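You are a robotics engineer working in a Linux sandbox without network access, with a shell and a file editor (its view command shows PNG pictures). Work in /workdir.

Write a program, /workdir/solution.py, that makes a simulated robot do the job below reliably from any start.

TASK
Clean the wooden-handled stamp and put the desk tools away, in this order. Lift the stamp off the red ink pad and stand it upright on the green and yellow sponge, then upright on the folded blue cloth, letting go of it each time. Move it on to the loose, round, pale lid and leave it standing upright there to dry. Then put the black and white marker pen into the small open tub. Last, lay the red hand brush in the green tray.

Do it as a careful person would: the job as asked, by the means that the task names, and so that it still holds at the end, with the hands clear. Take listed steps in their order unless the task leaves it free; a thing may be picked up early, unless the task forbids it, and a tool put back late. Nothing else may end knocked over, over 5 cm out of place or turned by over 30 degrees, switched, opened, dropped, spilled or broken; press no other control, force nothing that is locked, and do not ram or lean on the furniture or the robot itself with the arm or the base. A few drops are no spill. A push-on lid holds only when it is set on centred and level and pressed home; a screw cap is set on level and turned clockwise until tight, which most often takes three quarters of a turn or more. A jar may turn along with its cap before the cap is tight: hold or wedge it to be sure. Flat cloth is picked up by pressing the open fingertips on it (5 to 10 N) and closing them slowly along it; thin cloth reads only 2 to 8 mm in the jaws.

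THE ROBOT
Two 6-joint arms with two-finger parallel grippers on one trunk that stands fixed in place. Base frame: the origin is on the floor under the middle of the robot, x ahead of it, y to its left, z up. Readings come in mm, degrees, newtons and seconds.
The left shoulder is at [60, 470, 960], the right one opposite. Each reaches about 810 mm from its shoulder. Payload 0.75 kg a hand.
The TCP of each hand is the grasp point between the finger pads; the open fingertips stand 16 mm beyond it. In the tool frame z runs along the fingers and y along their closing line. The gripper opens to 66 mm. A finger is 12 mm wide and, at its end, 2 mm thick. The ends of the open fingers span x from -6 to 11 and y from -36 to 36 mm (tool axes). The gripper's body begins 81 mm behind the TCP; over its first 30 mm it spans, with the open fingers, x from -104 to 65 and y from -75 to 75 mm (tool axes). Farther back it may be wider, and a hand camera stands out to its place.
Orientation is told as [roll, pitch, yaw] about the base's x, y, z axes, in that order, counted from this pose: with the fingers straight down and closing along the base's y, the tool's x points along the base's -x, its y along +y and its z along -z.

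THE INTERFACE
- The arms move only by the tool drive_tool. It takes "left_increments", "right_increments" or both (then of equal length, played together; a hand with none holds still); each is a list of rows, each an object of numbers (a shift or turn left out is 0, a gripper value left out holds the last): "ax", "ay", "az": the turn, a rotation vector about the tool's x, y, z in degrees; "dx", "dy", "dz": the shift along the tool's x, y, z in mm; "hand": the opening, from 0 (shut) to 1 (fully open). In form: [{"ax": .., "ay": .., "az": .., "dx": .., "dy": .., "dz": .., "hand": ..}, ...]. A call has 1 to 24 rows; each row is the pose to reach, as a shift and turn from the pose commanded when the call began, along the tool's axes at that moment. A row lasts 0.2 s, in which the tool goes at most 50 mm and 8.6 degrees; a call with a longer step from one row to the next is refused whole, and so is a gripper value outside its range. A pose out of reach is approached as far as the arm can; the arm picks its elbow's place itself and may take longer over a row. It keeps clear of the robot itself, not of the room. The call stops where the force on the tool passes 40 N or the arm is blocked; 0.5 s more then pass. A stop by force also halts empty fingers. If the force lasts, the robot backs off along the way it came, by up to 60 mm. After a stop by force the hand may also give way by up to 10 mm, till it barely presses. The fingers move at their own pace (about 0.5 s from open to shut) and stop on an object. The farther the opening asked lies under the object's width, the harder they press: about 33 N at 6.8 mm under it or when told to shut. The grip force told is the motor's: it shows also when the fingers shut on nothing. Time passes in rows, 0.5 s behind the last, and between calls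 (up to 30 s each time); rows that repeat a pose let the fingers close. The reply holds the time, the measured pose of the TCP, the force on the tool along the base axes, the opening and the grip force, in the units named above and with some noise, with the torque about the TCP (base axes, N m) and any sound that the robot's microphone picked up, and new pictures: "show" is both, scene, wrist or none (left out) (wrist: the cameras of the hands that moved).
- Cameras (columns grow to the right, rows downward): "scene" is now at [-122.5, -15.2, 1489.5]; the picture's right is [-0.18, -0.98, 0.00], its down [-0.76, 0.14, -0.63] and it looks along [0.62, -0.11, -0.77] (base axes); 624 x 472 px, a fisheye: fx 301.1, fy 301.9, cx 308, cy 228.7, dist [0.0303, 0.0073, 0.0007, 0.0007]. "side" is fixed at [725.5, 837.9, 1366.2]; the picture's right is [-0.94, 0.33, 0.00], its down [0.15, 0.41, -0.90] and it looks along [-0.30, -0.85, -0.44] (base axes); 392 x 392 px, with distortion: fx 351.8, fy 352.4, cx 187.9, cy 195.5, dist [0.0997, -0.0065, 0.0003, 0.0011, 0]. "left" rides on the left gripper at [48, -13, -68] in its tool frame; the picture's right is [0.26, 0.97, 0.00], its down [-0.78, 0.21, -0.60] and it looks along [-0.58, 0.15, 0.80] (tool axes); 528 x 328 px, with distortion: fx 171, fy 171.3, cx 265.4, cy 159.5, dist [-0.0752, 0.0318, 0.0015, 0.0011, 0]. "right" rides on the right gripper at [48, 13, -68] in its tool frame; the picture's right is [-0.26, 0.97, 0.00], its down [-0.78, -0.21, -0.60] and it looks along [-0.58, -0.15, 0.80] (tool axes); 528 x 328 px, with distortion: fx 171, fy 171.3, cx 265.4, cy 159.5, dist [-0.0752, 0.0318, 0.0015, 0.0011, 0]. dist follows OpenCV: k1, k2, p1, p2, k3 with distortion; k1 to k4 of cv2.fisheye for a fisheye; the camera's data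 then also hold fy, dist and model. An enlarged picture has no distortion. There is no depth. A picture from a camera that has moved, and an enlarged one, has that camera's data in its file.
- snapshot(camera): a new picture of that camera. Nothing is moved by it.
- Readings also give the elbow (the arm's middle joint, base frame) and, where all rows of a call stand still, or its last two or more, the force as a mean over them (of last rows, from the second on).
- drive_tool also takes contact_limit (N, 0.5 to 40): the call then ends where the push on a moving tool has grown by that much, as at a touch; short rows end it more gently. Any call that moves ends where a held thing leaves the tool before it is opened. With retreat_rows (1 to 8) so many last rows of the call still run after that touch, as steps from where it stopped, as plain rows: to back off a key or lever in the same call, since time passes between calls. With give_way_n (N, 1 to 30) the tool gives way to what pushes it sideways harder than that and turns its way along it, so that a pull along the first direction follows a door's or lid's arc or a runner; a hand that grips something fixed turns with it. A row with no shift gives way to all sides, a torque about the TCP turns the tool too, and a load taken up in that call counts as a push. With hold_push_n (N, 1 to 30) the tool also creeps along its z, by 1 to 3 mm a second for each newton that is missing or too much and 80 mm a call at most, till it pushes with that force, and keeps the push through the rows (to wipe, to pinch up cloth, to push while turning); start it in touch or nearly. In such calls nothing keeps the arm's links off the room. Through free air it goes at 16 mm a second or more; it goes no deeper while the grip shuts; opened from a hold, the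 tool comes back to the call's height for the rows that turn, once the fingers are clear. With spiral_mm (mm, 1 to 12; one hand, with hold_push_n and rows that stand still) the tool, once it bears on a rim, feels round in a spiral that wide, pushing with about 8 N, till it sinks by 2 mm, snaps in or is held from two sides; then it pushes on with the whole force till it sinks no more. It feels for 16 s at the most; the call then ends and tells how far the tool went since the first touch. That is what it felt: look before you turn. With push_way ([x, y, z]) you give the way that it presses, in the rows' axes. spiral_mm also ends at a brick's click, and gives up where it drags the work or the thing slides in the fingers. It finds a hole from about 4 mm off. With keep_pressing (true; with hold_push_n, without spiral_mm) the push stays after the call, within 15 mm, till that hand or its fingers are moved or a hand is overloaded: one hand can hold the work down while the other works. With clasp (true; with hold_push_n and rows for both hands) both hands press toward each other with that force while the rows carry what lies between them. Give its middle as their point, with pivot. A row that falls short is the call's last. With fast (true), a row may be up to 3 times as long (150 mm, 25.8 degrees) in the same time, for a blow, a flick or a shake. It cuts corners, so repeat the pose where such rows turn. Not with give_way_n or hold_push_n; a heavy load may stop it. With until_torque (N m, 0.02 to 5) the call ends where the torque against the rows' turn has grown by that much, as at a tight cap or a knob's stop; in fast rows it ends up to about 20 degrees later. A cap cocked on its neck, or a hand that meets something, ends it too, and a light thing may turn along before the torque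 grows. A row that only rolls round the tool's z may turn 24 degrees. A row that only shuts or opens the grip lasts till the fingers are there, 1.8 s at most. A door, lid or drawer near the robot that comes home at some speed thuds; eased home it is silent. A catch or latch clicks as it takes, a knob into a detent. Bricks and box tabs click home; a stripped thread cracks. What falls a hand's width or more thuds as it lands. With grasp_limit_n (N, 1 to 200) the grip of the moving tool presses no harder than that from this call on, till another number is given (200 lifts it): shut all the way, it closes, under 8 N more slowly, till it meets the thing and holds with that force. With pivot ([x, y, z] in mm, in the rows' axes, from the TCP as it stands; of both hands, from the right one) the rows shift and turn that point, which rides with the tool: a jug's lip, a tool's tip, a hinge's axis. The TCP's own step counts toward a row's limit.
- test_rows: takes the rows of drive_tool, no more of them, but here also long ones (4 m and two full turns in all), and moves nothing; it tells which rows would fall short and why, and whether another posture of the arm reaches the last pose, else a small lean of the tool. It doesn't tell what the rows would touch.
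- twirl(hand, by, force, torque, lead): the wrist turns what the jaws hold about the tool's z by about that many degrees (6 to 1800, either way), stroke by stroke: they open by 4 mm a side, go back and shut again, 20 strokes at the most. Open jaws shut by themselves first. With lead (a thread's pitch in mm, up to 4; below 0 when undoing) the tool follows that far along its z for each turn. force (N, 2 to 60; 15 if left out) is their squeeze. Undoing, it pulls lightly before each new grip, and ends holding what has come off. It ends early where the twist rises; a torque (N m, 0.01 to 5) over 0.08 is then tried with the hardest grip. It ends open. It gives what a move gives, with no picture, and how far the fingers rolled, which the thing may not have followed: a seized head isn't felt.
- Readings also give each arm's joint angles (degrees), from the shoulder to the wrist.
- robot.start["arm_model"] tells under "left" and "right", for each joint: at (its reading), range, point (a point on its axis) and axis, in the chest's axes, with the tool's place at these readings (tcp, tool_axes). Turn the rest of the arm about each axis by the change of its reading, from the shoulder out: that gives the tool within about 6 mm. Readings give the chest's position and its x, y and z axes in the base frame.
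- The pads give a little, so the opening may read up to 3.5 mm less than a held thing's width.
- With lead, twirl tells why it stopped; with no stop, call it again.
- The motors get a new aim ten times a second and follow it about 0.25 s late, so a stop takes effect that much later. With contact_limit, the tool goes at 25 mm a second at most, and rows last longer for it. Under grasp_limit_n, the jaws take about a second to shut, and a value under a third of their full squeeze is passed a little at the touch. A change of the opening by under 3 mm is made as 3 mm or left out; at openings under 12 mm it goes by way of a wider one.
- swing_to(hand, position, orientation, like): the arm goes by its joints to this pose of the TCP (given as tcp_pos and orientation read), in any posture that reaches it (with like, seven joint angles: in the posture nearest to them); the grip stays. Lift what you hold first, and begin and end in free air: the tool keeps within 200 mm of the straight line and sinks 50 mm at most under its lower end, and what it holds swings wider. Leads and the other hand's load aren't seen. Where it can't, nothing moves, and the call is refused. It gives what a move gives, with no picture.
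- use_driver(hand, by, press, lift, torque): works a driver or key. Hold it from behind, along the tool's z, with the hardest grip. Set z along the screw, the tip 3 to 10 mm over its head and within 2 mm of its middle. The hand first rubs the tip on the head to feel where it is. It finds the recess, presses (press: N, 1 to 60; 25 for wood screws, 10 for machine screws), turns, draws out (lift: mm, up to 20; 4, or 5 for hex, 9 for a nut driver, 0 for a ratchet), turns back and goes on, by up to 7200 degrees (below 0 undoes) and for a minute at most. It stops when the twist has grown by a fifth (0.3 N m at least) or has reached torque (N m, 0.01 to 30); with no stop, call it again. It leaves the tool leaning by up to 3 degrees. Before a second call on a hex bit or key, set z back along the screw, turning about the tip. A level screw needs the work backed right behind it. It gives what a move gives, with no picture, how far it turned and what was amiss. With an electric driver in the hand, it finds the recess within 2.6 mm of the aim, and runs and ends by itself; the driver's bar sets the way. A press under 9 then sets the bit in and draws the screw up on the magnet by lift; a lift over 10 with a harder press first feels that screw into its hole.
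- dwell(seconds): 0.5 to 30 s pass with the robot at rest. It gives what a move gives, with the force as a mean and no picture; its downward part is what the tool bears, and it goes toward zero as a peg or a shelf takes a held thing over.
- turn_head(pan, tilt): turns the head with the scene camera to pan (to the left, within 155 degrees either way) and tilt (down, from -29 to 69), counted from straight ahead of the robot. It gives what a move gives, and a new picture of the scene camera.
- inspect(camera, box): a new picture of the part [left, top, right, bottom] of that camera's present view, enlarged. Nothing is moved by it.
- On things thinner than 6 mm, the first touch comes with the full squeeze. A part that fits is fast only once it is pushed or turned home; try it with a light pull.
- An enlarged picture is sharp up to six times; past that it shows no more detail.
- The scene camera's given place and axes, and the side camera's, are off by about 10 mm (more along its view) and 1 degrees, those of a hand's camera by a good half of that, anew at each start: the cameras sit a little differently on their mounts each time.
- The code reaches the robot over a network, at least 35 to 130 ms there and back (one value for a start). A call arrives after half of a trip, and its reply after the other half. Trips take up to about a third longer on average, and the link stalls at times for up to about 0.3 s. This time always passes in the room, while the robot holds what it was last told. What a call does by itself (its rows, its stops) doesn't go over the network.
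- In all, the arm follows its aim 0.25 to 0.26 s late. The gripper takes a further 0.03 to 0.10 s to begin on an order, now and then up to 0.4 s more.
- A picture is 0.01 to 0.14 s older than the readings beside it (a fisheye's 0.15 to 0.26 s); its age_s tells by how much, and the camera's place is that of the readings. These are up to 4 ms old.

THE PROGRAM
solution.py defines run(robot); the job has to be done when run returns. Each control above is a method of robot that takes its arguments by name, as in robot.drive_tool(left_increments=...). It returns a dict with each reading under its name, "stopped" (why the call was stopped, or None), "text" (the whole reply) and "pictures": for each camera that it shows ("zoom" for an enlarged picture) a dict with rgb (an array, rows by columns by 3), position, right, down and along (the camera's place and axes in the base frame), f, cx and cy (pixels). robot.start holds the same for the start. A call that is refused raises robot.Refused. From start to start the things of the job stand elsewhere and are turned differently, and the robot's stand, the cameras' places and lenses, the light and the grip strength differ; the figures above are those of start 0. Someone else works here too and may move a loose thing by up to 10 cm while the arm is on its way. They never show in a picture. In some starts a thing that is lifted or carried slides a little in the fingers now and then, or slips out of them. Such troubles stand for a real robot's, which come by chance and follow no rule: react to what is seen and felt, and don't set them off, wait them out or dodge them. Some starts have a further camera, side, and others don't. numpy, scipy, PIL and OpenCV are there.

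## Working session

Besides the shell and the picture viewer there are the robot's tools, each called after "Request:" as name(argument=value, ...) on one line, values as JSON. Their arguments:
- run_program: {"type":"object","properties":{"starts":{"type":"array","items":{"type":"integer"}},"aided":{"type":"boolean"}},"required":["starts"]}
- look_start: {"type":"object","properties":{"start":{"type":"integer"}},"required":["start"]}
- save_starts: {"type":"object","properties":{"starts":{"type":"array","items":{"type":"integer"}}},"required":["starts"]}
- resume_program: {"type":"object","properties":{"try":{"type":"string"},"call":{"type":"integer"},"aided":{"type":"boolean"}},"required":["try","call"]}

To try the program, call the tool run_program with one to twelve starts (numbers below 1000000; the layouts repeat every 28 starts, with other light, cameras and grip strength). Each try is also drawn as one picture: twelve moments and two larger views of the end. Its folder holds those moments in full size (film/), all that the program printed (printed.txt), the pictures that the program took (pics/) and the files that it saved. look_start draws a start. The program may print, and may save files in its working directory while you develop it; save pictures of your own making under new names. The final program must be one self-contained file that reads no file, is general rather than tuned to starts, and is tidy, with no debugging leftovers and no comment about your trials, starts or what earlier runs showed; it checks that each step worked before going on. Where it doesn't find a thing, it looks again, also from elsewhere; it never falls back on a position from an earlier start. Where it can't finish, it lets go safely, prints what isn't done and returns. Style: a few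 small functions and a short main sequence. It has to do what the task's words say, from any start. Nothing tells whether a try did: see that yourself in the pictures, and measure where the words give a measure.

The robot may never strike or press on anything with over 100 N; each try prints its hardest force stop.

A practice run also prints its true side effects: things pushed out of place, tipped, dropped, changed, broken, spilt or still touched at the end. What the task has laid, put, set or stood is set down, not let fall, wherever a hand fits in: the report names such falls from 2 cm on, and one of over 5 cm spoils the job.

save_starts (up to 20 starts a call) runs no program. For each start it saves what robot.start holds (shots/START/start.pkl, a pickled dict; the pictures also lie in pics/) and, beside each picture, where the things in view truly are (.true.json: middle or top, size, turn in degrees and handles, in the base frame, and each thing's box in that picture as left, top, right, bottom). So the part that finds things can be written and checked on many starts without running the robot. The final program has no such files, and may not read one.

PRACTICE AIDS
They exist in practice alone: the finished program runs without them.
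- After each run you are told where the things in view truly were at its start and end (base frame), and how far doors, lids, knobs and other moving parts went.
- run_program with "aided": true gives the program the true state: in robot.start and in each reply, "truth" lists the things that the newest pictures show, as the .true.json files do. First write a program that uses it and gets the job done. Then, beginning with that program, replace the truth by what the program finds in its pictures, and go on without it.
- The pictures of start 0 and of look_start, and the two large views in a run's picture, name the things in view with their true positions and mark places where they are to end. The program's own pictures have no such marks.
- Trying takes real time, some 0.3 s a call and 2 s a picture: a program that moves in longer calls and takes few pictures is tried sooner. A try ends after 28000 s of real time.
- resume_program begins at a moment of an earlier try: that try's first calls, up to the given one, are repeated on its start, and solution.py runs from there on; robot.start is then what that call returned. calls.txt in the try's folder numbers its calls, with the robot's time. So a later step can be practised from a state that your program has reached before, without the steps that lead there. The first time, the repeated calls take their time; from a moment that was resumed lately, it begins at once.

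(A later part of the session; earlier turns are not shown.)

View /workdir/m_side0.png

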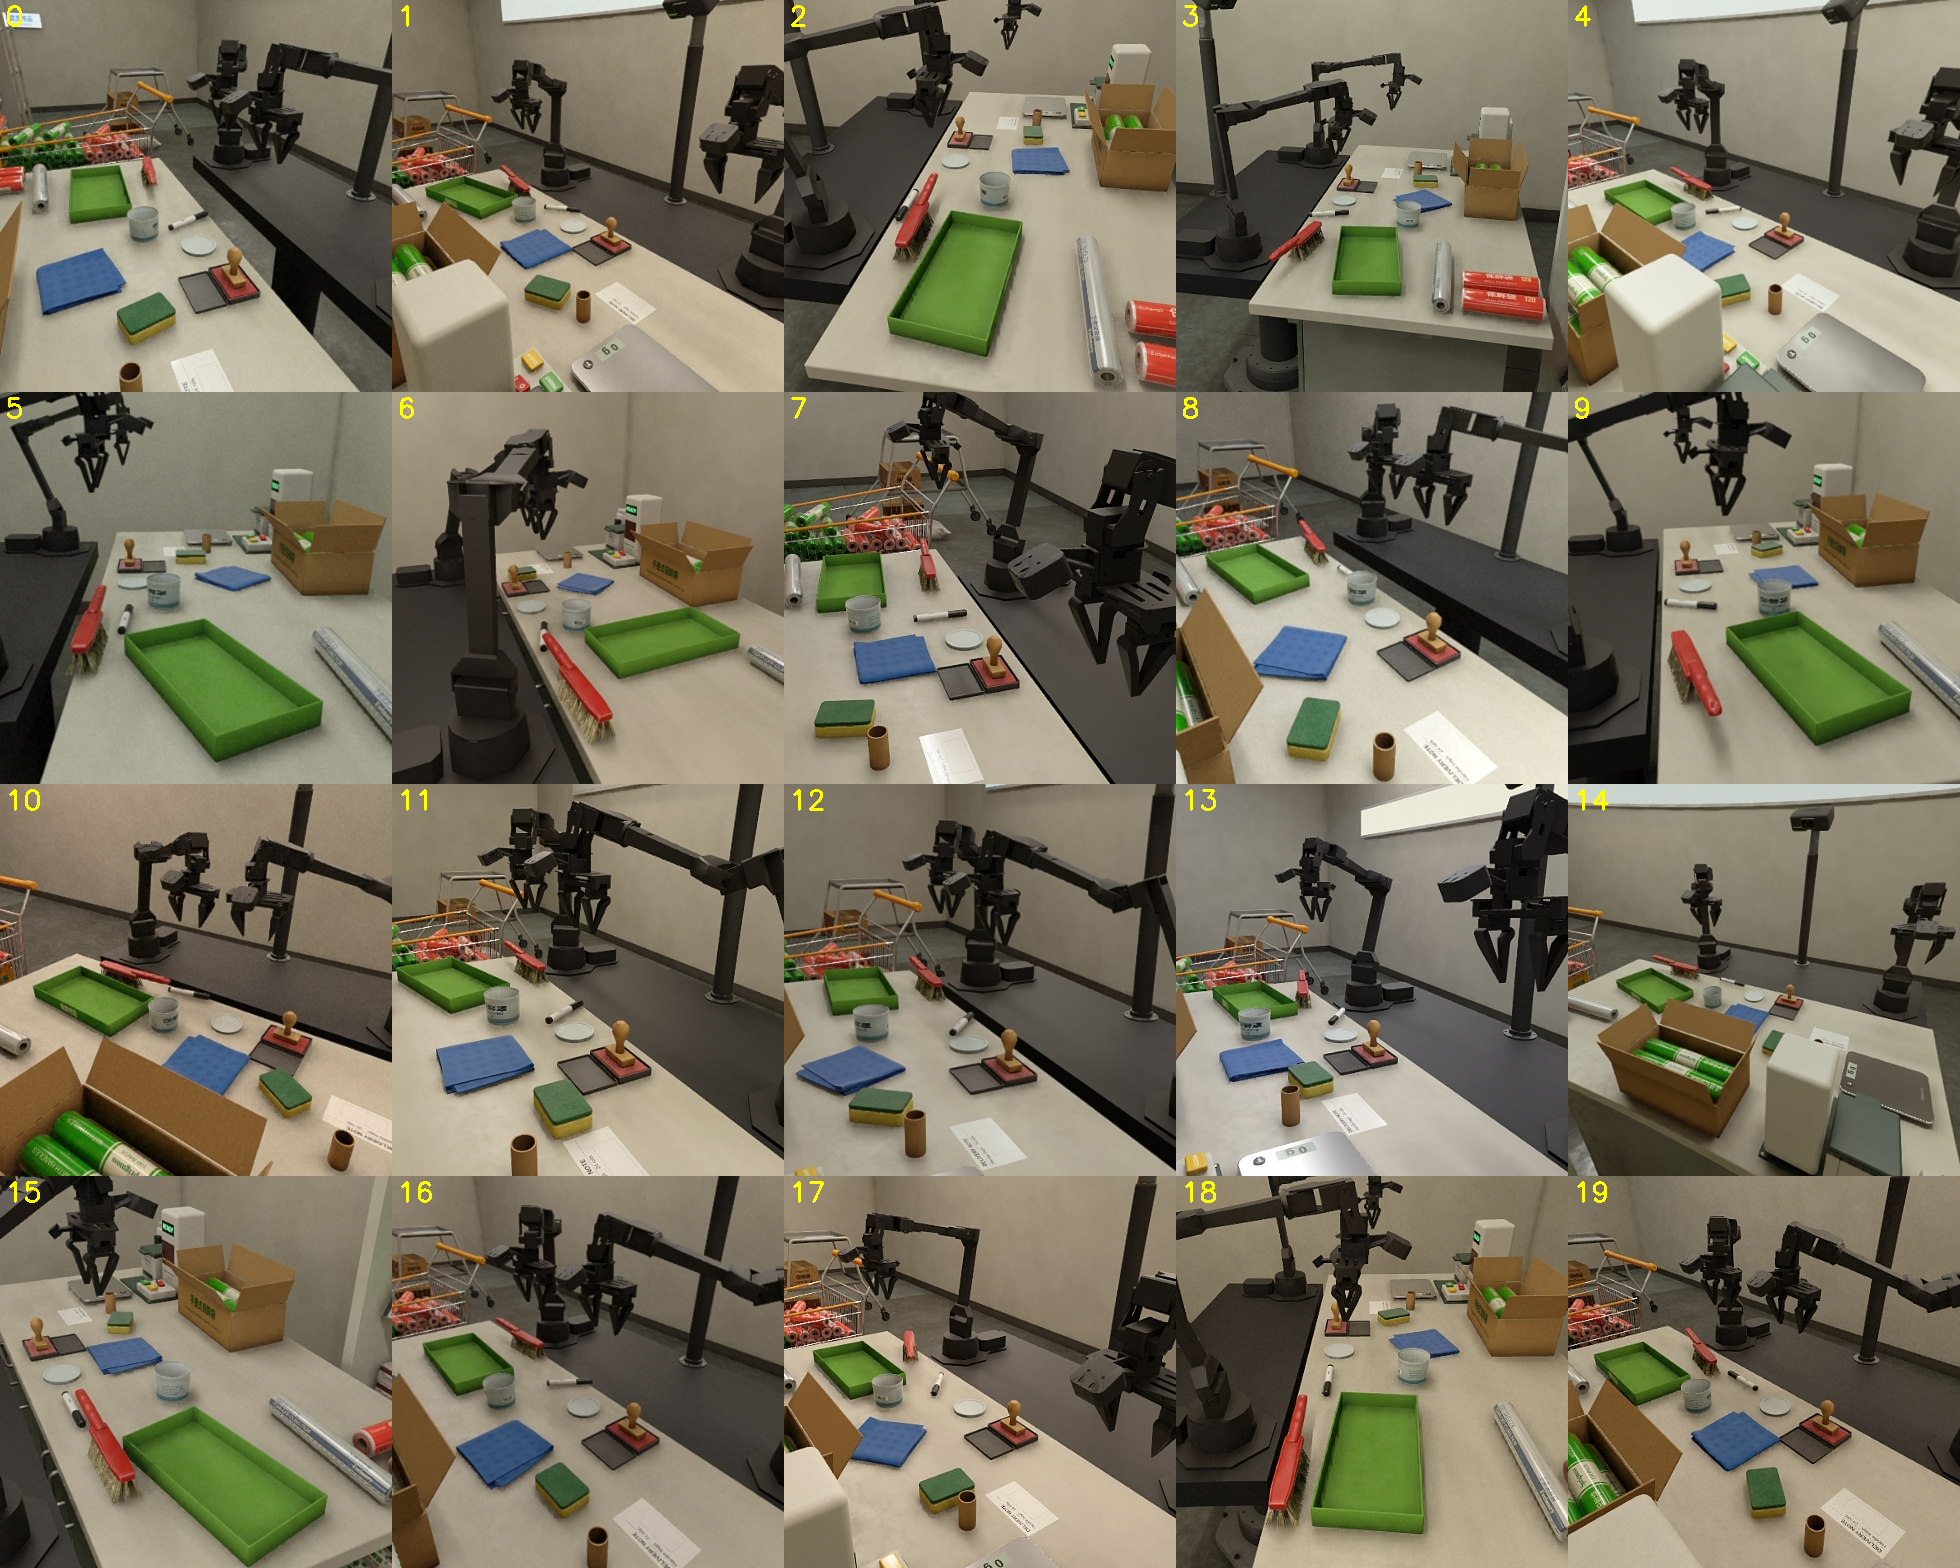

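View /workdir/m_scene0.png

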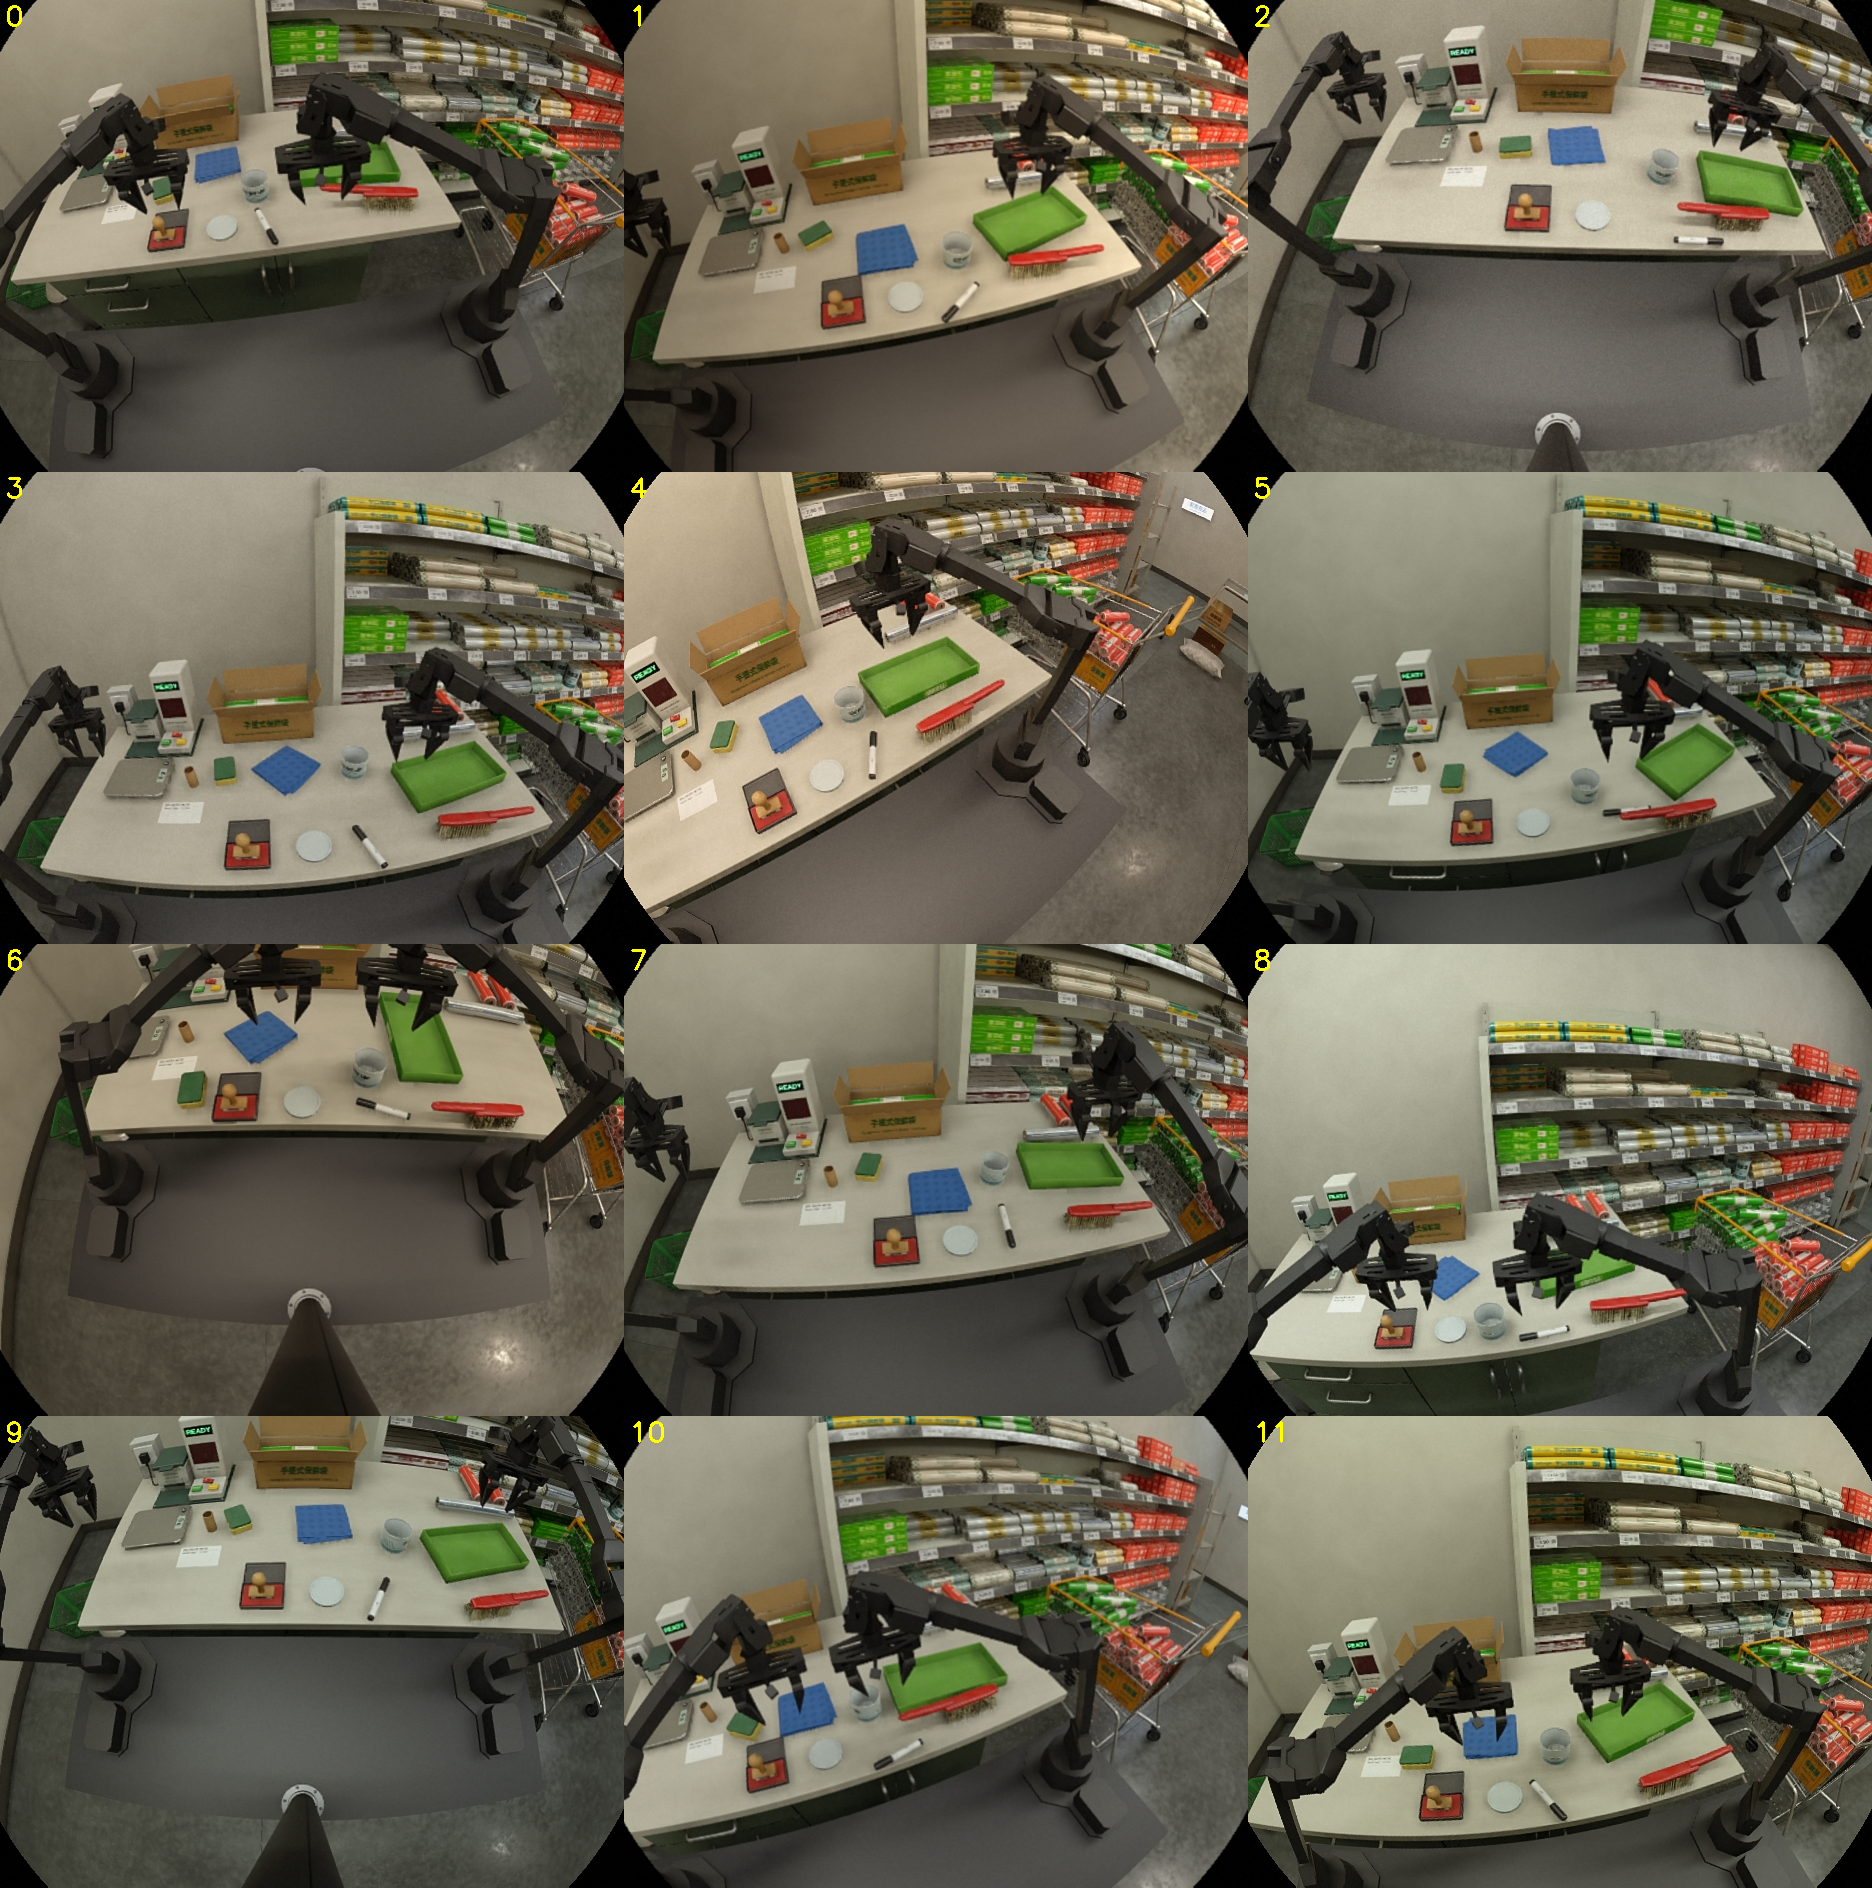

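```bash
cd /workdir; cat > t3.py <<'E'
import json, glob, numpy as np
def truth(i):
    d={}
    for f in sorted(glob.glob(f'shots/{i}/pics/*.true.json')):
        for t in json.load(open(f))['things']: d.setdefault(t['name'],t)
    return d
if __name__=='__main__':
  for i in range(28):
    T=truth(i); s=f'{i:2d} '
    for n,l in (('sponge','sp'),('folded cleaning cloth','cl'),('lid','lid'),('marker pen','pen'),('tub','tub'),('display tray','tray'),('empty label core','core')):
        t=T.get(n)
        if t:
            c=t.get('centre',t.get('top'))
            s+=f" {l} {c[0]:.0f},{c[1]:.0f}"+(f"/{t['yaw']:.0f}" if 'yaw' in t and l in('pen','tray','cl') else '')
    print(s)
  for n in ['delivery note', 'empty label core', 'slim tear-off film roll', 'top bench drawer', 'front carton flap', 'kitchen scale','lid','folded cleaning cloth','sponge']:
    k=0
    for i in range(40):
        t=truth(i).get(n)
        if t and k<2: print(i,t); k+=1
E
python3 t3.py
```

```text
 0  sp 625,342 cl 732,168/-83 lid 440,139 pen 421,17/-161 tub 557,36 tray 639,-253/-94
 1  sp 552,193 cl 460,-12/0 lid 290,-42 pen 242,-170/127 tub 381,-198 tray 458,-469/103 core 530,298
 2  sp 521,146 cl 548,-30/97 lid 290,-72 pen 219,-340/-91 tub 440,-272 tray 418,-567/84 core 530,268
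 3  sp 567,187 cl 569,-5/-47 lid 290,-55 pen 268,-188/21 tub 539,-206 tray 455,-497/99 core 530,285
 4  sp 570,175 cl 506,-25/-85 lid 290,-52 pen 277,-178/-31 tub 436,-198 tray 445,-435/-92 core 530,288
 5  sp 514,187 cl 612,-5/-142 lid 340,-36 pen 330,-291/85 tub 416,-190 tray 478,-564/113 core 580,304
 6  sp 296,299 cl 486,140/-51 lid 258,20 pen 242,-175/73 tub 343,-143 tray 502,-310/-178 core 498,360
 7  sp 573,89 cl 460,-109/0 lid 290,-139 pen 315,-267/177 tub 501,-279 tray 505,-551/84 core 530,201
 8  sp 735,362 cl 666,156/133 lid 440,136 pen 381,-114/92 tub 428,21 tray 619,-284/-83
 9  sp 550,203 cl 540,-52/-84 lid 290,-56 pen 270,-189/-25 tub 467,-256 tray 460,-530/105 core 530,284
10  sp 497,274 cl 510,88/0 lid 340,58 pen 271,-113/102 tub 437,-82 tray 461,-329/87
11  sp 434,297 cl 502,88/179 lid 290,54 pen 263,-48/-152 tub 407,-94 tray 474,-363/-74
12  sp 599,272 cl 611,83/113 lid 340,58 pen 303,-62/-133 tub 525,-87 tray 479,-429/-96
13  sp 456,88 cl 518,-79/-90 lid 290,-142 pen 239,-289/51 tub 491,-252 tray 437,-531/95 core 530,198
14  sp 547,128 cl 460,-46/0 lid 290,-76 pen 224,-227/87 tub 415,-211 tray 443,-504/75 core 530,264
15  sp 517,177 cl 460,-6/0 lid 290,-36 pen 270,-206/-90 tub 492,-232 tray 436,-533/102 core 530,304
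16  sp 499,223 cl 528,52/-174 lid 290,23 pen 247,-99/148 tub 448,-136 tray 439,-400/-92 core 530,363
17  sp 522,183 cl 545,-59/-50 lid 290,-75 pen 291,-246/50 tub 452,-239 tray 450,-475/-90 core 530,265
18  sp 462,107 cl 537,-86/-71 lid 290,-122 pen 270,-292/-90 tub 486,-271 tray 380,-569/-95 core 530,218
19  sp 521,241 cl 460,61/0 lid 290,31 pen 270,-139/-90 tub 447,-119 tray 485,-398/89
20  sp 488,209 cl 528,-17/104 lid 290,-44 pen 259,-182/12 tub 470,-192 tray 425,-492/-83 core 530,296
21  sp 528,109 cl 547,-76/-86 lid 290,-93 pen 291,-234/-18 tub 417,-237 tray 445,-587/-106 core 530,247
22  sp 519,164 cl 568,-60/-96 lid 290,-89 pen 252,-326/112 tub 445,-254 tray 450,-489/-90 core 530,251
23  sp 471,89 cl 572,-104/42 lid 290,-72 pen 267,-226/-18 tub 470,-294 tray 471,-561/-100 core 530,268
24  sp 559,115 cl 545,-70/-175 lid 290,-132 pen 250,-314/-86 tub 518,-287 tray 504,-529/96 core 530,208
25  sp 520,173 cl 506,-34/-10 lid 290,-61 pen 285,-137/176 tub 400,-221 tray 482,-452/-98 core 530,279
26  sp 451,262 cl 517,55/-99 lid 290,33 pen 250,-65/161 tub 456,-122 tray 446,-392/-105
27  sp 571,244 cl 583,16/82 lid 290,19 pen 267,-108/-72 tub 373,-138 tray 462,-445/74 core 530,359
1 {'name': 'delivery note', 'centre': [420.0, 318.0, 860.0], 'size': [127.0, 76.0, 0.0], 'yaw': -90.0, 'tilt': 0, 'foot_top_z': [860.0, 860.0], 'box': [143, 89, 206, 132]}
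2 {'name': 'delivery note', 'centre': [420.0, 288.0, 860.0], 'size': [127.0, 76.0, 0.0], 'yaw': -90.0, 'tilt': 0, 'foot_top_z': [860.0, 860.0], 'box': [113, 25, 197, 95]}
1 {'name': 'empty label core', 'centre': [530.0, 298.0, 891.0], 'size': [32.0, 30.0, 62.0], 'yaw': -90.0, 'tilt': 0, 'foot_top_z': [860.0, 922.0]}
2 {'name': 'empty label core', 'centre': [530.0, 268.0, 891.0], 'size': [32.0, 30.0, 62.0], 'yaw': -90.0, 'tilt': 0, 'foot_top_z': [860.0, 922.0], 'box': [134, 111, 162, 123]}
17 {'name': 'slim tear-off film roll', 'centre': [665.0, -600.0, 883.0], 'size': [315.0, 46.0, 46.0], 'yaw': -89.0, 'tilt': 45, 'foot_top_z': [850.0, 915.0]}
30 {'name': 'slim tear-off film roll', 'centre': [665.0, -600.0, 883.0], 'size': [315.0, 46.0, 46.0], 'yaw': -89.0, 'tilt': 45, 'foot_top_z': [850.0, 915.0]}
2 {'name': 'top bench drawer', 'centre': [431.0, 302.0, 728.0], 'handles': [[199.0, 301.0, 760.0]], 'moves': 'slides', 'axis': [-1.0, 0.0, 0.0], 'now': 0.0, 'shut_open': [0.0, 400.0]}
18 {'name': 'top bench drawer', 'centre': [431.0, 302.0, 728.0], 'handles': [[199.0, 301.0, 760.0]], 'moves': 'slides', 'axis': [-1.0, 0.0, 0.0], 'now': 0.0, 'shut_open': [0.0, 400.0]}
6 {'name': 'front carton flap', 'centre': [694.0, 5.0, 1007.0], 'handles': [[675.0, 5.0, 1035.0]], 'moves': 'turns', 'axis': [0.0, -1.0, 0.0], 'pivot': [721.0, 5.0, 976.0], 'now': 128.0, 'shut_open': [0.0, 150.0], 'box': [135, 247, 254, 282]}
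11 {'name': 'front carton flap', 'centre': [694.0, 205.0, 1007.0], 'handles': [[675.0, 205.0, 1035.0]], 'moves': 'turns', 'axis': [0.0, -1.0, 0.0], 'pivot': [721.0, 205.0, 976.0], 'now': 128.0, 'shut_open': [0.0, 150.0], 'box': [202, 254, 331, 287]}
1 {'name': 'kitchen scale', 'centre': [555.0, 493.0, 869.0], 'size': [170.0, 220.0, 18.0], 'yaw': 0.0, 'tilt': 0, 'foot_top_z': [860.0, 878.0], 'box': [198, 144, 289, 204]}
2 {'name': 'kitchen scale', 'centre': [555.0, 463.0, 869.0], 'size': [170.0, 220.0, 18.0], 'yaw': 0.0, 'tilt': 0, 'foot_top_z': [860.0, 878.0], 'box': [192, 103, 301, 185]}
0 {'name': 'lid', 'centre': [440.0, 139.0, 865.0], 'size': [90.0, 90.0, 10.0], 'yaw': -90.0, 'tilt': 0, 'foot_top_z': [860.0, 869.0], 'box': [196, 112, 236, 153]}
1 {'name': 'lid', 'centre': [290.0, -42.0, 865.0], 'size': [90.0, 90.0, 10.0], 'yaw': -90.0, 'tilt': 0, 'foot_top_z': [860.0, 869.0], 'box': [-836, -522, -176, -54]}
0 {'name': 'folded cleaning cloth', 'centre': [732.0, 168.0, 870.0], 'size': [161.0, 168.0, 20.0], 'yaw': -83.0, 'tilt': 0, 'foot_top_z': [859.0, 881.0], 'box': [185, 203, 243, 237]}
1 {'name': 'folded cleaning cloth', 'centre': [460.0, -12.0, 870.0], 'size': [161.0, 168.0, 20.0], 'yaw': 0.0, 'tilt': 0, 'foot_top_z': [859.0, 881.0], 'box': [-316, -43, 63, 138]}
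0 {'name': 'sponge', 'centre': [625.0, 342.0, 876.0], 'corners': [[676.0, 323.0, 863.0], [661.0, 382.0, 877.0], [574.0, 361.0, 889.0], [589.0, 302.0, 877.0]], 'top_z': 892.0, 'box': [268, 194, 295, 225]}
1 {'name': 'sponge', 'centre': [552.0, 193.0, 876.0], 'corners': [[599.0, 167.0, 863.0], [558.0, 246.0, 877.0], [505.0, 219.0, 863.0], [546.0, 139.0, 863.0]], 'top_z': 892.0, 'box': [94, 139, 137, 151]}
```

```bash
mkdir -p /workdir/dev; cd /workdir; cat > dev/base.py <<'E'
import numpy as np, cv2, pickle, time
from scipy.spatial.transform import Rotation as Rot
R0=np.diag([-1.,1,-1])
SH={'left':np.array([60,470,960.]),'right':np.array([60,-470,960.])}
def ori(h,t,roll=0): return Rot.from_euler('ZY',[h,-t],degrees=True).as_matrix()@R0@Rot.from_euler('z',roll,degrees=True).as_matrix()
def radial(hand,p): d=np.asarray(p)[:2]-SH[hand][:2]; return np.degrees(np.arctan2(d[1],d[0]))
LOG=[]
class Bot:
    def __init__(s,robot): s.r=robot; s.s=robot.start; s.truth={}; s.note(robot.start,'start')
    def note(s,rep,tag):
        if 'left_tcp_pos' in rep: s.s=rep
        for t in rep.get('truth',[]) or []:
            if isinstance(t,dict): s.truth[t['name']]=t
        LOG.append((tag,rep)); return rep
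    def pose(s,h): return np.array(s.s[h+'_tcp_pos']), Rot.from_euler('xyz',s.s[h+'_orientation'],degrees=True).as_matrix()@R0
    def move(s,h,p=None,R=None,step=40,turn=7,hold=1,hand=None,tag='',**kw):
        p0,Rr=s.pose(h)
        d=Rr.T@(np.array(p)-p0) if p is not None else np.zeros(3)
        w=Rot.from_matrix(Rr.T@R).as_rotvec(degrees=True) if R is not None else np.zeros(3)
        n=int(max(1,np.ceil(np.linalg.norm(d)/step),np.ceil(np.linalg.norm(w)/turn)))
        n=min(n,24-hold)
        rows=[dict(zip(('dx','dy','dz','ax','ay','az'),map(float,np.r_[d,w]*min(k,n)/n))) for k in range(1,n+1+hold)]
        if hand is not None:
            for r in rows: r['hand']=hand
        rep=s.note(s.r.drive_tool(**{h+'_increments':rows},**kw),tag)
        p1,R1=s.pose(h)
        print(tag,h,'t=%.1f'%rep['time'],'at',p1,'err',None if p is None else np.round(p1-p,1),None if R is None else np.round(Rot.from_matrix(R1@R.T).as_rotvec(degrees=True),1),'F',rep[h+'_ft_force'],'gap',rep[h+'_finger_gap'],'J',rep[h+'_joint angles'],rep['stopped'])
        return rep
    def save(s): pickle.dump(LOG,open('log.pkl','wb'))
E
cat > dev/e1.py <<'E'
def run(robot):
    b=Bot(robot)
    print(robot.start['truth'])
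    try:
        r=b.move('right',[150,-720,1150],ori(-60,0),tag='park'); print(r['text'])
        b.move('left',[150,720,1150],ori(60,0),tag='park')
        r=b.note(robot.turn_head(pan=-10,tilt=50),'head'); print(r['text'])
        r=b.note(robot.inspect(camera='scene',box=[150,160,470,320]),'z'); print(r['text']); print({k:(v if k!='rgb' else v.shape) for k,v in r['pictures']['zoom'].items()})
        T=b.truth
        for n in ('rubber stamp','lid','marker pen','small bowl cover tub','hand brush'):
            bx=[t for t in LOG[-1][1]['truth']+LOG[3][1]['truth'] if t['name']==n][-1]['box']; print(n,bx)
            cx,cy=(bx[0]+bx[2])//2,(bx[1]+bx[3])//2
            w=60 if n=='hand brush' else 40
            r=b.note(robot.inspect(camera='scene',box=[cx-w,cy-30,cx+w,cy+30]),'z'); print({k:(v if k!='rgb' else v.shape) for k,v in r['pictures']['zoom'].items()})
        k=np.array(T['rubber stamp']['handles'][0]); h=radial('left',k)
        b.move('left',[300,400,1120],ori(-20,20),tag='via')
        for t in (20,45,60):
            R=ori(h,t)
            for back in (120,60,30):
                b.move('left',k-R[:,2]*back,R,tag=f't{t} b{back}')
                b.move('left',k-R[:,2]*back,R,tag=f't{t} b{back}',show='both')
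            b.move('left',k-R[:,2]*120,R,tag=f'back')
    finally: b.save()
E
cat dev/base.py dev/e1.py > solution.py
```

```text
(no output)
```

Request:
run_program(starts=[1], aided=true)

```text
start 1: the program crashed; ended at 7 s after 4 calls; force stops 0; side effects: none; picture: runs/003_start1/film.png
truly, at the start (base frame, mm): rubber stamp middle [274.0, 118.0, 913.0], turned -90.0 degrees; sponge middle [552.0, 193.0, 876.0]; folded cleaning cloth middle [460.0, -12.0, 870.0], turned 0.0 degrees; lid middle [290.0, -42.0, 865.0], turned -90.0 degrees; marker pen middle [242.0, -170.0, 869.0], turned 127.0 degrees; tub top [381.0, -198.0, 864.0], turned -67.0 degrees; hand brush middle [279.0, -454.0, 899.0], turned 82.0 degrees; display tray top [458.0, -469.0, 864.0], turned 103.0 degrees; small bowl cover tub middle [381.0, -198.0, 894.0], turned -67.0 degrees; delivery note middle [420.0, 318.0, 860.0], turned -90.0 degrees; display tray middle [458.0, -469.0, 880.0], turned 103.0 degrees; kitchen scale middle [555.0, 493.0, 869.0], turned 0.0 degrees; empty label core middle [530.0, 298.0, 891.0], turned -90.0 degrees; kitchen scale tare button middle [610.0, 407.0, 879.0], slid to -0.0 (shut 0.0, open 2.0)
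truly, at the end (base frame, mm): rubber stamp middle [274.0, 118.0, 913.0], turned -90.0 degrees; sponge middle [552.0, 193.0, 876.0]; folded cleaning cloth middle [460.0, -12.0, 870.0], turned 0.0 degrees; lid middle [290.0, -42.0, 865.0], turned -90.0 degrees; marker pen middle [242.0, -170.0, 869.0], turned 127.0 degrees; tub top [381.0, -198.0, 864.0], turned -67.0 degrees; hand brush middle [279.0, -454.0, 899.0], turned 82.0 degrees; display tray top [458.0, -469.0, 864.0], turned 103.0 degrees
truly, parts that move: kitchen scale tare button slides from 0 (shut) to 2 (open) mm: -0 at the start, -0 to -0 on the way, -0 at the end
90.0, 0.8, 106.4, -10.4] None
time: 3.0
left_tcp_pos: [300.3, 469.9, 1157.8]
left_orientation: [0.0, 0.5, 0.1]
left_ft_force: [-0.5, -1.3, -2.3]
left_wrist_torque: [0.11, -0.21, 0.02]
left_finger_gap: 66.0
left_gripper_force: 0.1
left_joint angles: [0.0, -19.2, 0.0, 90.8, 0.0, 108.9, 0.1]
left_elbow: [17.9, 469.8, 1262.9]
right_tcp_pos: [149.8, -717.5, 1145.3]
right_orientation: [1.0, 0.8, -60.1]
right_ft_force: [-3.1, 10.0, -9.2]
right_wrist_torque: [0.24, 0.15, -0.03]
right_finger_gap: 66.0
right_gripper_force: 0.0
right_joint angles: [-70.7, -15.4, 0.0, 90.0, 0.8, 106.4, -10.4]
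right_elbow: [53.1, -449.0, 1265.0]
right joints allow a turn about the tool's z of: [180.0, -160.0]
chest position: [0.0, -0.1, 959.9]
chest axes: [[1.0, 0.0, 0.0], [0.0, 1.0, 0.0], [0.0, 0.0, 1.0]]
head pan, tilt: [-12.9, 45.6]
park left t=5.5 at [ 149.9  719.3 1147.3] err [-0.1 -0.7 -2.7] [-0.6 -0.2 -0.3] F [-2.0, -8.9, -8.3] gap 66.0 J [-70.5, -15.3, 0.0, 89.4, 0.5, 106.4, -10.7] None
time: 6.6
left_tcp_pos: [149.9, 719.5, 1147.5]
left_orientation: [-0.5, 0.4, 59.8]
left_ft_force: [-2.5, -9.7, -9.1]
left_wrist_torque: [-0.19, 0.16, 0.07]
left_finger_gap: 66.0
left_gripper_force: 0.1
left_joint angles: [-70.5, -15.3, 0.0, 89.4, 0.5, 106.4, -10.7]
left_elbow: [53.0, 450.1, 1264.9]
right_tcp_pos: [149.9, -718.7, 1145.8]
right_orientation: [0.9, 0.6, -60.1]
right_ft_force: [-1.9, 8.9, -7.6]
right_wrist_torque: [0.17, 0.11, -0.02]
right_finger_gap: 66.0
right_gripper_force: 0.1
right_joint angles: [-70.7, -15.3, 0.0, 89.7, 0.8, 106.4, -10.4]
right_elbow: [52.9, -449.9, 1264.9]
chest position: [0.0, -0.1, 959.9]
chest axes: [[1.0, 0.0, 0.0], [0.0, 1.0, 0.0], [0.0, 0.0, 1.0]]
head pan, tilt: [-10.0, 49.9]
1.73 times; it has an f, cx and cy of its own
{'position': array([-121.5,  -15. , 1490.7]), 'right': array([-0.1728, -0.985 ,  0.    ]), 'down': array([-0.7536,  0.1322, -0.6439]), 'along': array([ 0.6342, -0.1113, -0.7651]), 'f': 520.2, 'cx': 307.1, 'cy': 288.8, 'age_s': 0.23, 'rgb': (624, 624, 3)}
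Traceback (most recent call last):
  File "solution.py", line 40, in run
    bx=[t for t in LOG[-1][1]['truth']+LOG[3][1]['truth'] if t['name']==n][-1]['box']; print(n,bx)
       ~~~~~~~~~~~~~~~~~~~~~~~~~~~~~~~~~~~~~~~~~~~~~~~~~~~~~~~~~~~~~~~~~~~~~~~^^^^^^^
KeyError: 'box'
```

```bash
cd /workdir; ls runs/003_start1 runs/003_start1/pics; head -c 1500 runs/003_start1/printed.txt; cat runs/003_start1/calls.txt | cut -c1-200
cat >> dev/base.py <<'E'
def project(pic,P):
    d=np.atleast_2d(P)-pic['position']; x,y,z=d@pic['right'],d@pic['down'],d@pic['along']
    k=pic.get('dist'); m=pic.get('model')
    if m=='fisheye':
        r=np.hypot(x,y)+1e-9; t=np.arctan2(r,z); t2=t*t; s=t*(1+t2*(k[0]+t2*(k[1]+t2*(k[2]+t2*k[3]))))/r; u,v=x*s,y*s
    else:
        u,v=x/z,y/z
        if m=='radial':
            r2=u*u+v*v; g=1+r2*(k[0]+r2*(k[1]+r2*k[4]))
            u,v=u*g+2*k[2]*u*v+k[3]*(r2+2*u*u), v*g+k[2]*(r2+2*v*v)+2*k[3]*u*v
    return np.c_[pic['cx']+pic['f']*u,pic['cy']+pic.get('fy',pic['f'])*v]
E
python3 - <<'E'
s=open('/workdir/dev/e1.py').read()
s=s.replace("""bx=[t for t in LOG[-1][1]['truth']+LOG[3][1]['truth'] if t['name']==n][-1]['box']; print(n,bx)
            cx,cy=(bx[0]+bx[2])//2,(bx[1]+bx[3])//2""","""cx,cy=map(int,project(LOG[3][1]['pictures']['scene'],T[n]['centre'])[0])""").replace("; print(r['text'])","").replace("print(robot.start['truth'])","")
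open('/workdir/dev/e1.py','w').write(s)
E
cat dev/base.py dev/e1.py > solution.py
```

```text
runs/003_start1:
calls.txt
film
film.png
log.pkl
pics
printed.txt
solution.py

runs/003_start1/pics:
000_left.json
000_left.png
000_right.json
000_right.png
000_scene.json
000_scene.png
000_side.json
000_side.png
004_scene.json
004_scene.png
005_zoom.json
005_zoom.png
[{'name': 'rubber stamp', 'centre': [274.0, 118.0, 913.0], 'size': [62.0, 32.0, 78.0], 'yaw': -90.0, 'tilt': 0, 'foot_top_z': [874.0, 952.0], 'handles': [[274.0, 118.0, 935.0]]}, {'name': 'sponge', 'centre': [552.0, 193.0, 876.0], 'corners': [[599.0, 167.0, 863.0], [558.0, 246.0, 877.0], [505.0, 219.0, 863.0], [546.0, 139.0, 863.0]], 'top_z': 892.0}, {'name': 'folded cleaning cloth', 'centre': [460.0, -12.0, 870.0], 'size': [161.0, 168.0, 20.0], 'yaw': 0.0, 'tilt': 0, 'foot_top_z': [859.0, 881.0]}, {'name': 'lid', 'centre': [290.0, -42.0, 865.0], 'size': [90.0, 90.0, 10.0], 'yaw': -90.0, 'tilt': 0, 'foot_top_z': [860.0, 869.0]}, {'name': 'marker pen', 'centre': [242.0, -170.0, 869.0], 'size': [135.0, 20.0, 18.0], 'yaw': 127.0, 'tilt': 0, 'foot_top_z': [860.0, 878.0]}, {'name': 'tub', 'top': [381.0, -198.0, 864.0], 'size': [53.0, 53.0], 'yaw': -67.0}, {'name': 'hand brush', 'centre': [279.0, -454.0, 899.0], 'size': [284.0, 36.0, 78.0], 'yaw': 82.0, 'tilt': 0, 'foot_top_z': [860.0, 938.0], 'handles': [[267.0, -538.0, 923.0]]}, {'name': 'display tray', 'top': [458.0, -469.0, 864.0], 'size': [327.0, 167.0], 'yaw': 103.0}, {'name': 'small bowl cover tub', 'centre': [381.0, -198.0, 894.0], 'size': [82.0, 82.0, 67.0], 'yaw': -67.0, 'tilt': 0, 'foot_top_z': [860.0, 927.0]}, {'name': 'delivery note', 'centre': [420.0, 318.0, 860.0], 'size': [127.0, 76.0, 0.0], 'yaw': -90.0, 'tilt': 0, 'foot_top_z': [860.0, 860.0]}, {'name':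 'display tray', 'centre': [458.0, -469.0, 880.0], 'size': [331 3.0 s drive_tool
2 5.5 s drive_tool
3 6.6 s turn_head
4 6.7 s inspect
```

Request:
run_program(starts=[1], aided=true)

```text
start 1: the program ran to its end; ended at 34 s after 31 calls; force stops 0; side effects: none; picture: runs/004_start1/film.png
truly, at the start (base frame, mm): rubber stamp middle [274.0, 118.0, 913.0], turned -90.0 degrees; sponge middle [552.0, 193.0, 876.0]; folded cleaning cloth middle [460.0, -12.0, 870.0], turned 0.0 degrees; lid middle [290.0, -42.0, 865.0], turned -90.0 degrees; marker pen middle [242.0, -170.0, 869.0], turned 127.0 degrees; tub top [381.0, -198.0, 864.0], turned -67.0 degrees; hand brush middle [279.0, -454.0, 899.0], turned 82.0 degrees; display tray top [458.0, -469.0, 864.0], turned 103.0 degrees; small bowl cover tub middle [381.0, -198.0, 894.0], turned -67.0 degrees; delivery note middle [420.0, 318.0, 860.0], turned -90.0 degrees; display tray middle [458.0, -469.0, 880.0], turned 103.0 degrees; kitchen scale middle [555.0, 493.0, 869.0], turned 0.0 degrees; empty label core middle [530.0, 298.0, 891.0], turned -90.0 degrees; kitchen scale tare button middle [610.0, 407.0, 879.0], slid to -0.0 (shut 0.0, open 2.0)
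truly, at the end (base frame, mm): rubber stamp middle [274.0, 118.0, 913.0], turned -90.0 degrees; sponge middle [552.0, 193.0, 876.0]; folded cleaning cloth middle [460.0, -12.0, 870.0], turned 0.0 degrees; lid middle [290.0, -42.0, 865.0], turned -90.0 degrees; marker pen middle [242.0, -170.0, 869.0], turned 127.0 degrees; tub top [381.0, -198.0, 864.0], turned -67.0 degrees; hand brush middle [279.0, -454.0, 899.0], turned 82.0 degrees; display tray top [458.0, -469.0, 864.0], turned 103.0 degrees; ink pad middle [310.0, 118.0, 868.0], turned -90.0 degrees; delivery note middle [420.0, 318.0, 860.0], turned -90.0 degrees; empty label core middle [530.0, 298.0, 891.0], turned -90.0 degrees; top bench drawer middle [431.0, 352.0, 728.0], slid to 0.0 (shut 0.0, open 400.0); small bowl cover tub middle [381.0, -198.0, 894.0], turned -67.0 degrees
truly, parts that move: kitchen scale tare button slides from 0 (shut) to 2 (open) mm: -0 at the start, -0 to -0 on the way, -0 at the end; top bench drawer slides from 0 (shut) to 400 (open) mm: 0 at the start, 0 to 0 on the way, 0 at the end; print key slides from 0 (shut) to 4 (open) mm: -0 at the start, -0 to -0 on the way, -0 at the end; front carton flap turns from 0 (shut) to 150 (open) degrees: 128 at the start, 128 to 128 on the way, 128 at the end
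0.4 -2.2] [0.1 0.1 0.3] F [3.0, -3.7, 6.4] gap 66.0 J [58.8, -0.9, 0.0, 112.8, -0.2, 48.2, 0.4] None
back left t=18.8 at [ 252.9  154.3 1034.9] err [  0.2   1.2 -12.9] [ 1.9  0.9 -0. ] F [-1.0, -1.9, -7.5] gap 66.0 J [58.7, -9.1, 0.0, 106.9, -0.1, 64.3, -0.1] None
t45 b120 left t=20.4 at [ 231.1  188.4 1027.1] err [ 1.2 -2.1  7.2] [-0.9 -0.5  0.2] F [7.0, -8.1, 4.3] gap 66.0 J [58.9, -30.8, 0.0, 136.7, -0.5, 28.1, 0.7] None
t45 b120 left t=21.3 at [ 229.2  190.2 1021.1] err [-0.7 -0.3  1.2] [-0.5 -0.3 -0.3] F [2.2, -9.8, 4.8] gap 66.0 J [58.7, -30.8, 0.0, 137.8, 0.6, 27.5, -0.9] None
t45 b60 left t=22.5 at [250.7 158.1 976.6] err [-1.3  3.8 -0.8] [0.2 0.1 0.2] F [-5.3, 10.5, -0.9] gap 66.0 J [58.6, -18.3, 0.0, 137.2, -0.3, 16.3, 0.4] None
t45 b60 left t=23.4 at [252.2 154.4 977.2] err [ 0.2  0.1 -0.2] [0.1 0.1 0.3] F [-4.8, 10.2, -2.2] gap 66.0 J [58.8, -17.6, 0.0, 136.5, -0.9, 16.3, 1.0] None
t45 b30 left t=24.4 at [261.8 135.6 958. ] err [-1.2 -0.5  1.8] [-0.2 -0.  -0.5] F [-4.4, 8.9, 1.6] gap 66.0 J [58.7, -11.3, 0.0, 135.1, 1.8, 11.0, -2.1] None
t45 b30 left t=25.4 at [263.5 135.2 955.6] err [ 0.5 -0.9 -0.6] [ 0.   0.  -0.1] F [-5.8, 9.5, -1.0] gap 66.0 J [58.7, -10.7, 0.0, 135.0, 0.2, 10.8, -0.3] None
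back left t=26.7 at [ 232.9  186.9 1018.5] err [ 3.  -3.6 -1.4] [ 0.1  0.1 -0.1] F [7.3, -9.0, 0.3] gap 66.0 J [58.5, -29.3, 0.0, 136.9, 0.3, 27.6, -0.5] None
t60 b120 left t=28.1 at [221.4 206.6 995.4] err [ 1.4 -0.2  0.4] [-0.   0.2  0.4] F [7.5, -10.4, 1.9] gap 66.0 J [58.6, -36.0, 0.0, 154.2, -2.9, 2.0, 3.2] None
t60 b120 left t=29.0 at [219.6 206.8 995.3] err [-0.4 -0.   0.3] [-0.2 -0.1  0. ] F [5.6, -8.1, 2.8] gap 66.0 J [58.8, -36.3, 0.0, 154.6, -2.9, 1.5, 3.0] None
t60 b60 left t=30.3 at [243.1 167.1 965.4] err [-3.9  4.7  0.4] [ 0.2 -0.2 -0.2] F [-6.5, 8.9, 0.1] gap 66.0 J [58.9, -19.7, 0.0, 150.7, 0.8, -10.9, -1.1] None
t60 b60 left t=31.3 at [247.7 162.2 964.7] err [ 0.7 -0.2 -0.3] [0.1 0.  0.2] F [-4.3, 9.7, -0.1] gap 66.0 J [58.8, -18.2, 0.0, 149.7, 1.2, -11.3, -1.2] None
t60 b30 left t=32.2 at [260.4 140.1 952.5] err [-0.1 -0.1  2.5] [-0.2  0.1 -0.2] F [-4.8, 9.4, 2.8] gap 66.0 J [58.5, -10.8, 0.0, 146.3, -1.8, -15.5, 1.6] None
t60 b30 left t=33.2 at [261.6 138.9 950.2] err [ 1.1 -1.3  0.2] [-0.5  0.  -0. ] F [-3.6, 6.7, 4.6] gap 66.0 J [58.5, -10.0, 0.0, 146.2, -1.3, -16.5, 1.3] None
back left t=34.4 at [226.  197.6 989.7] err [ 6.  -9.2 -5.3] [ 0.2 -0.  -0. ] F [5.9, -10.7, -0.5] gap 66.0 J [58.7, -32.4, 0.0, 153.5, 1.4, -0.9, -1.6] None
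```

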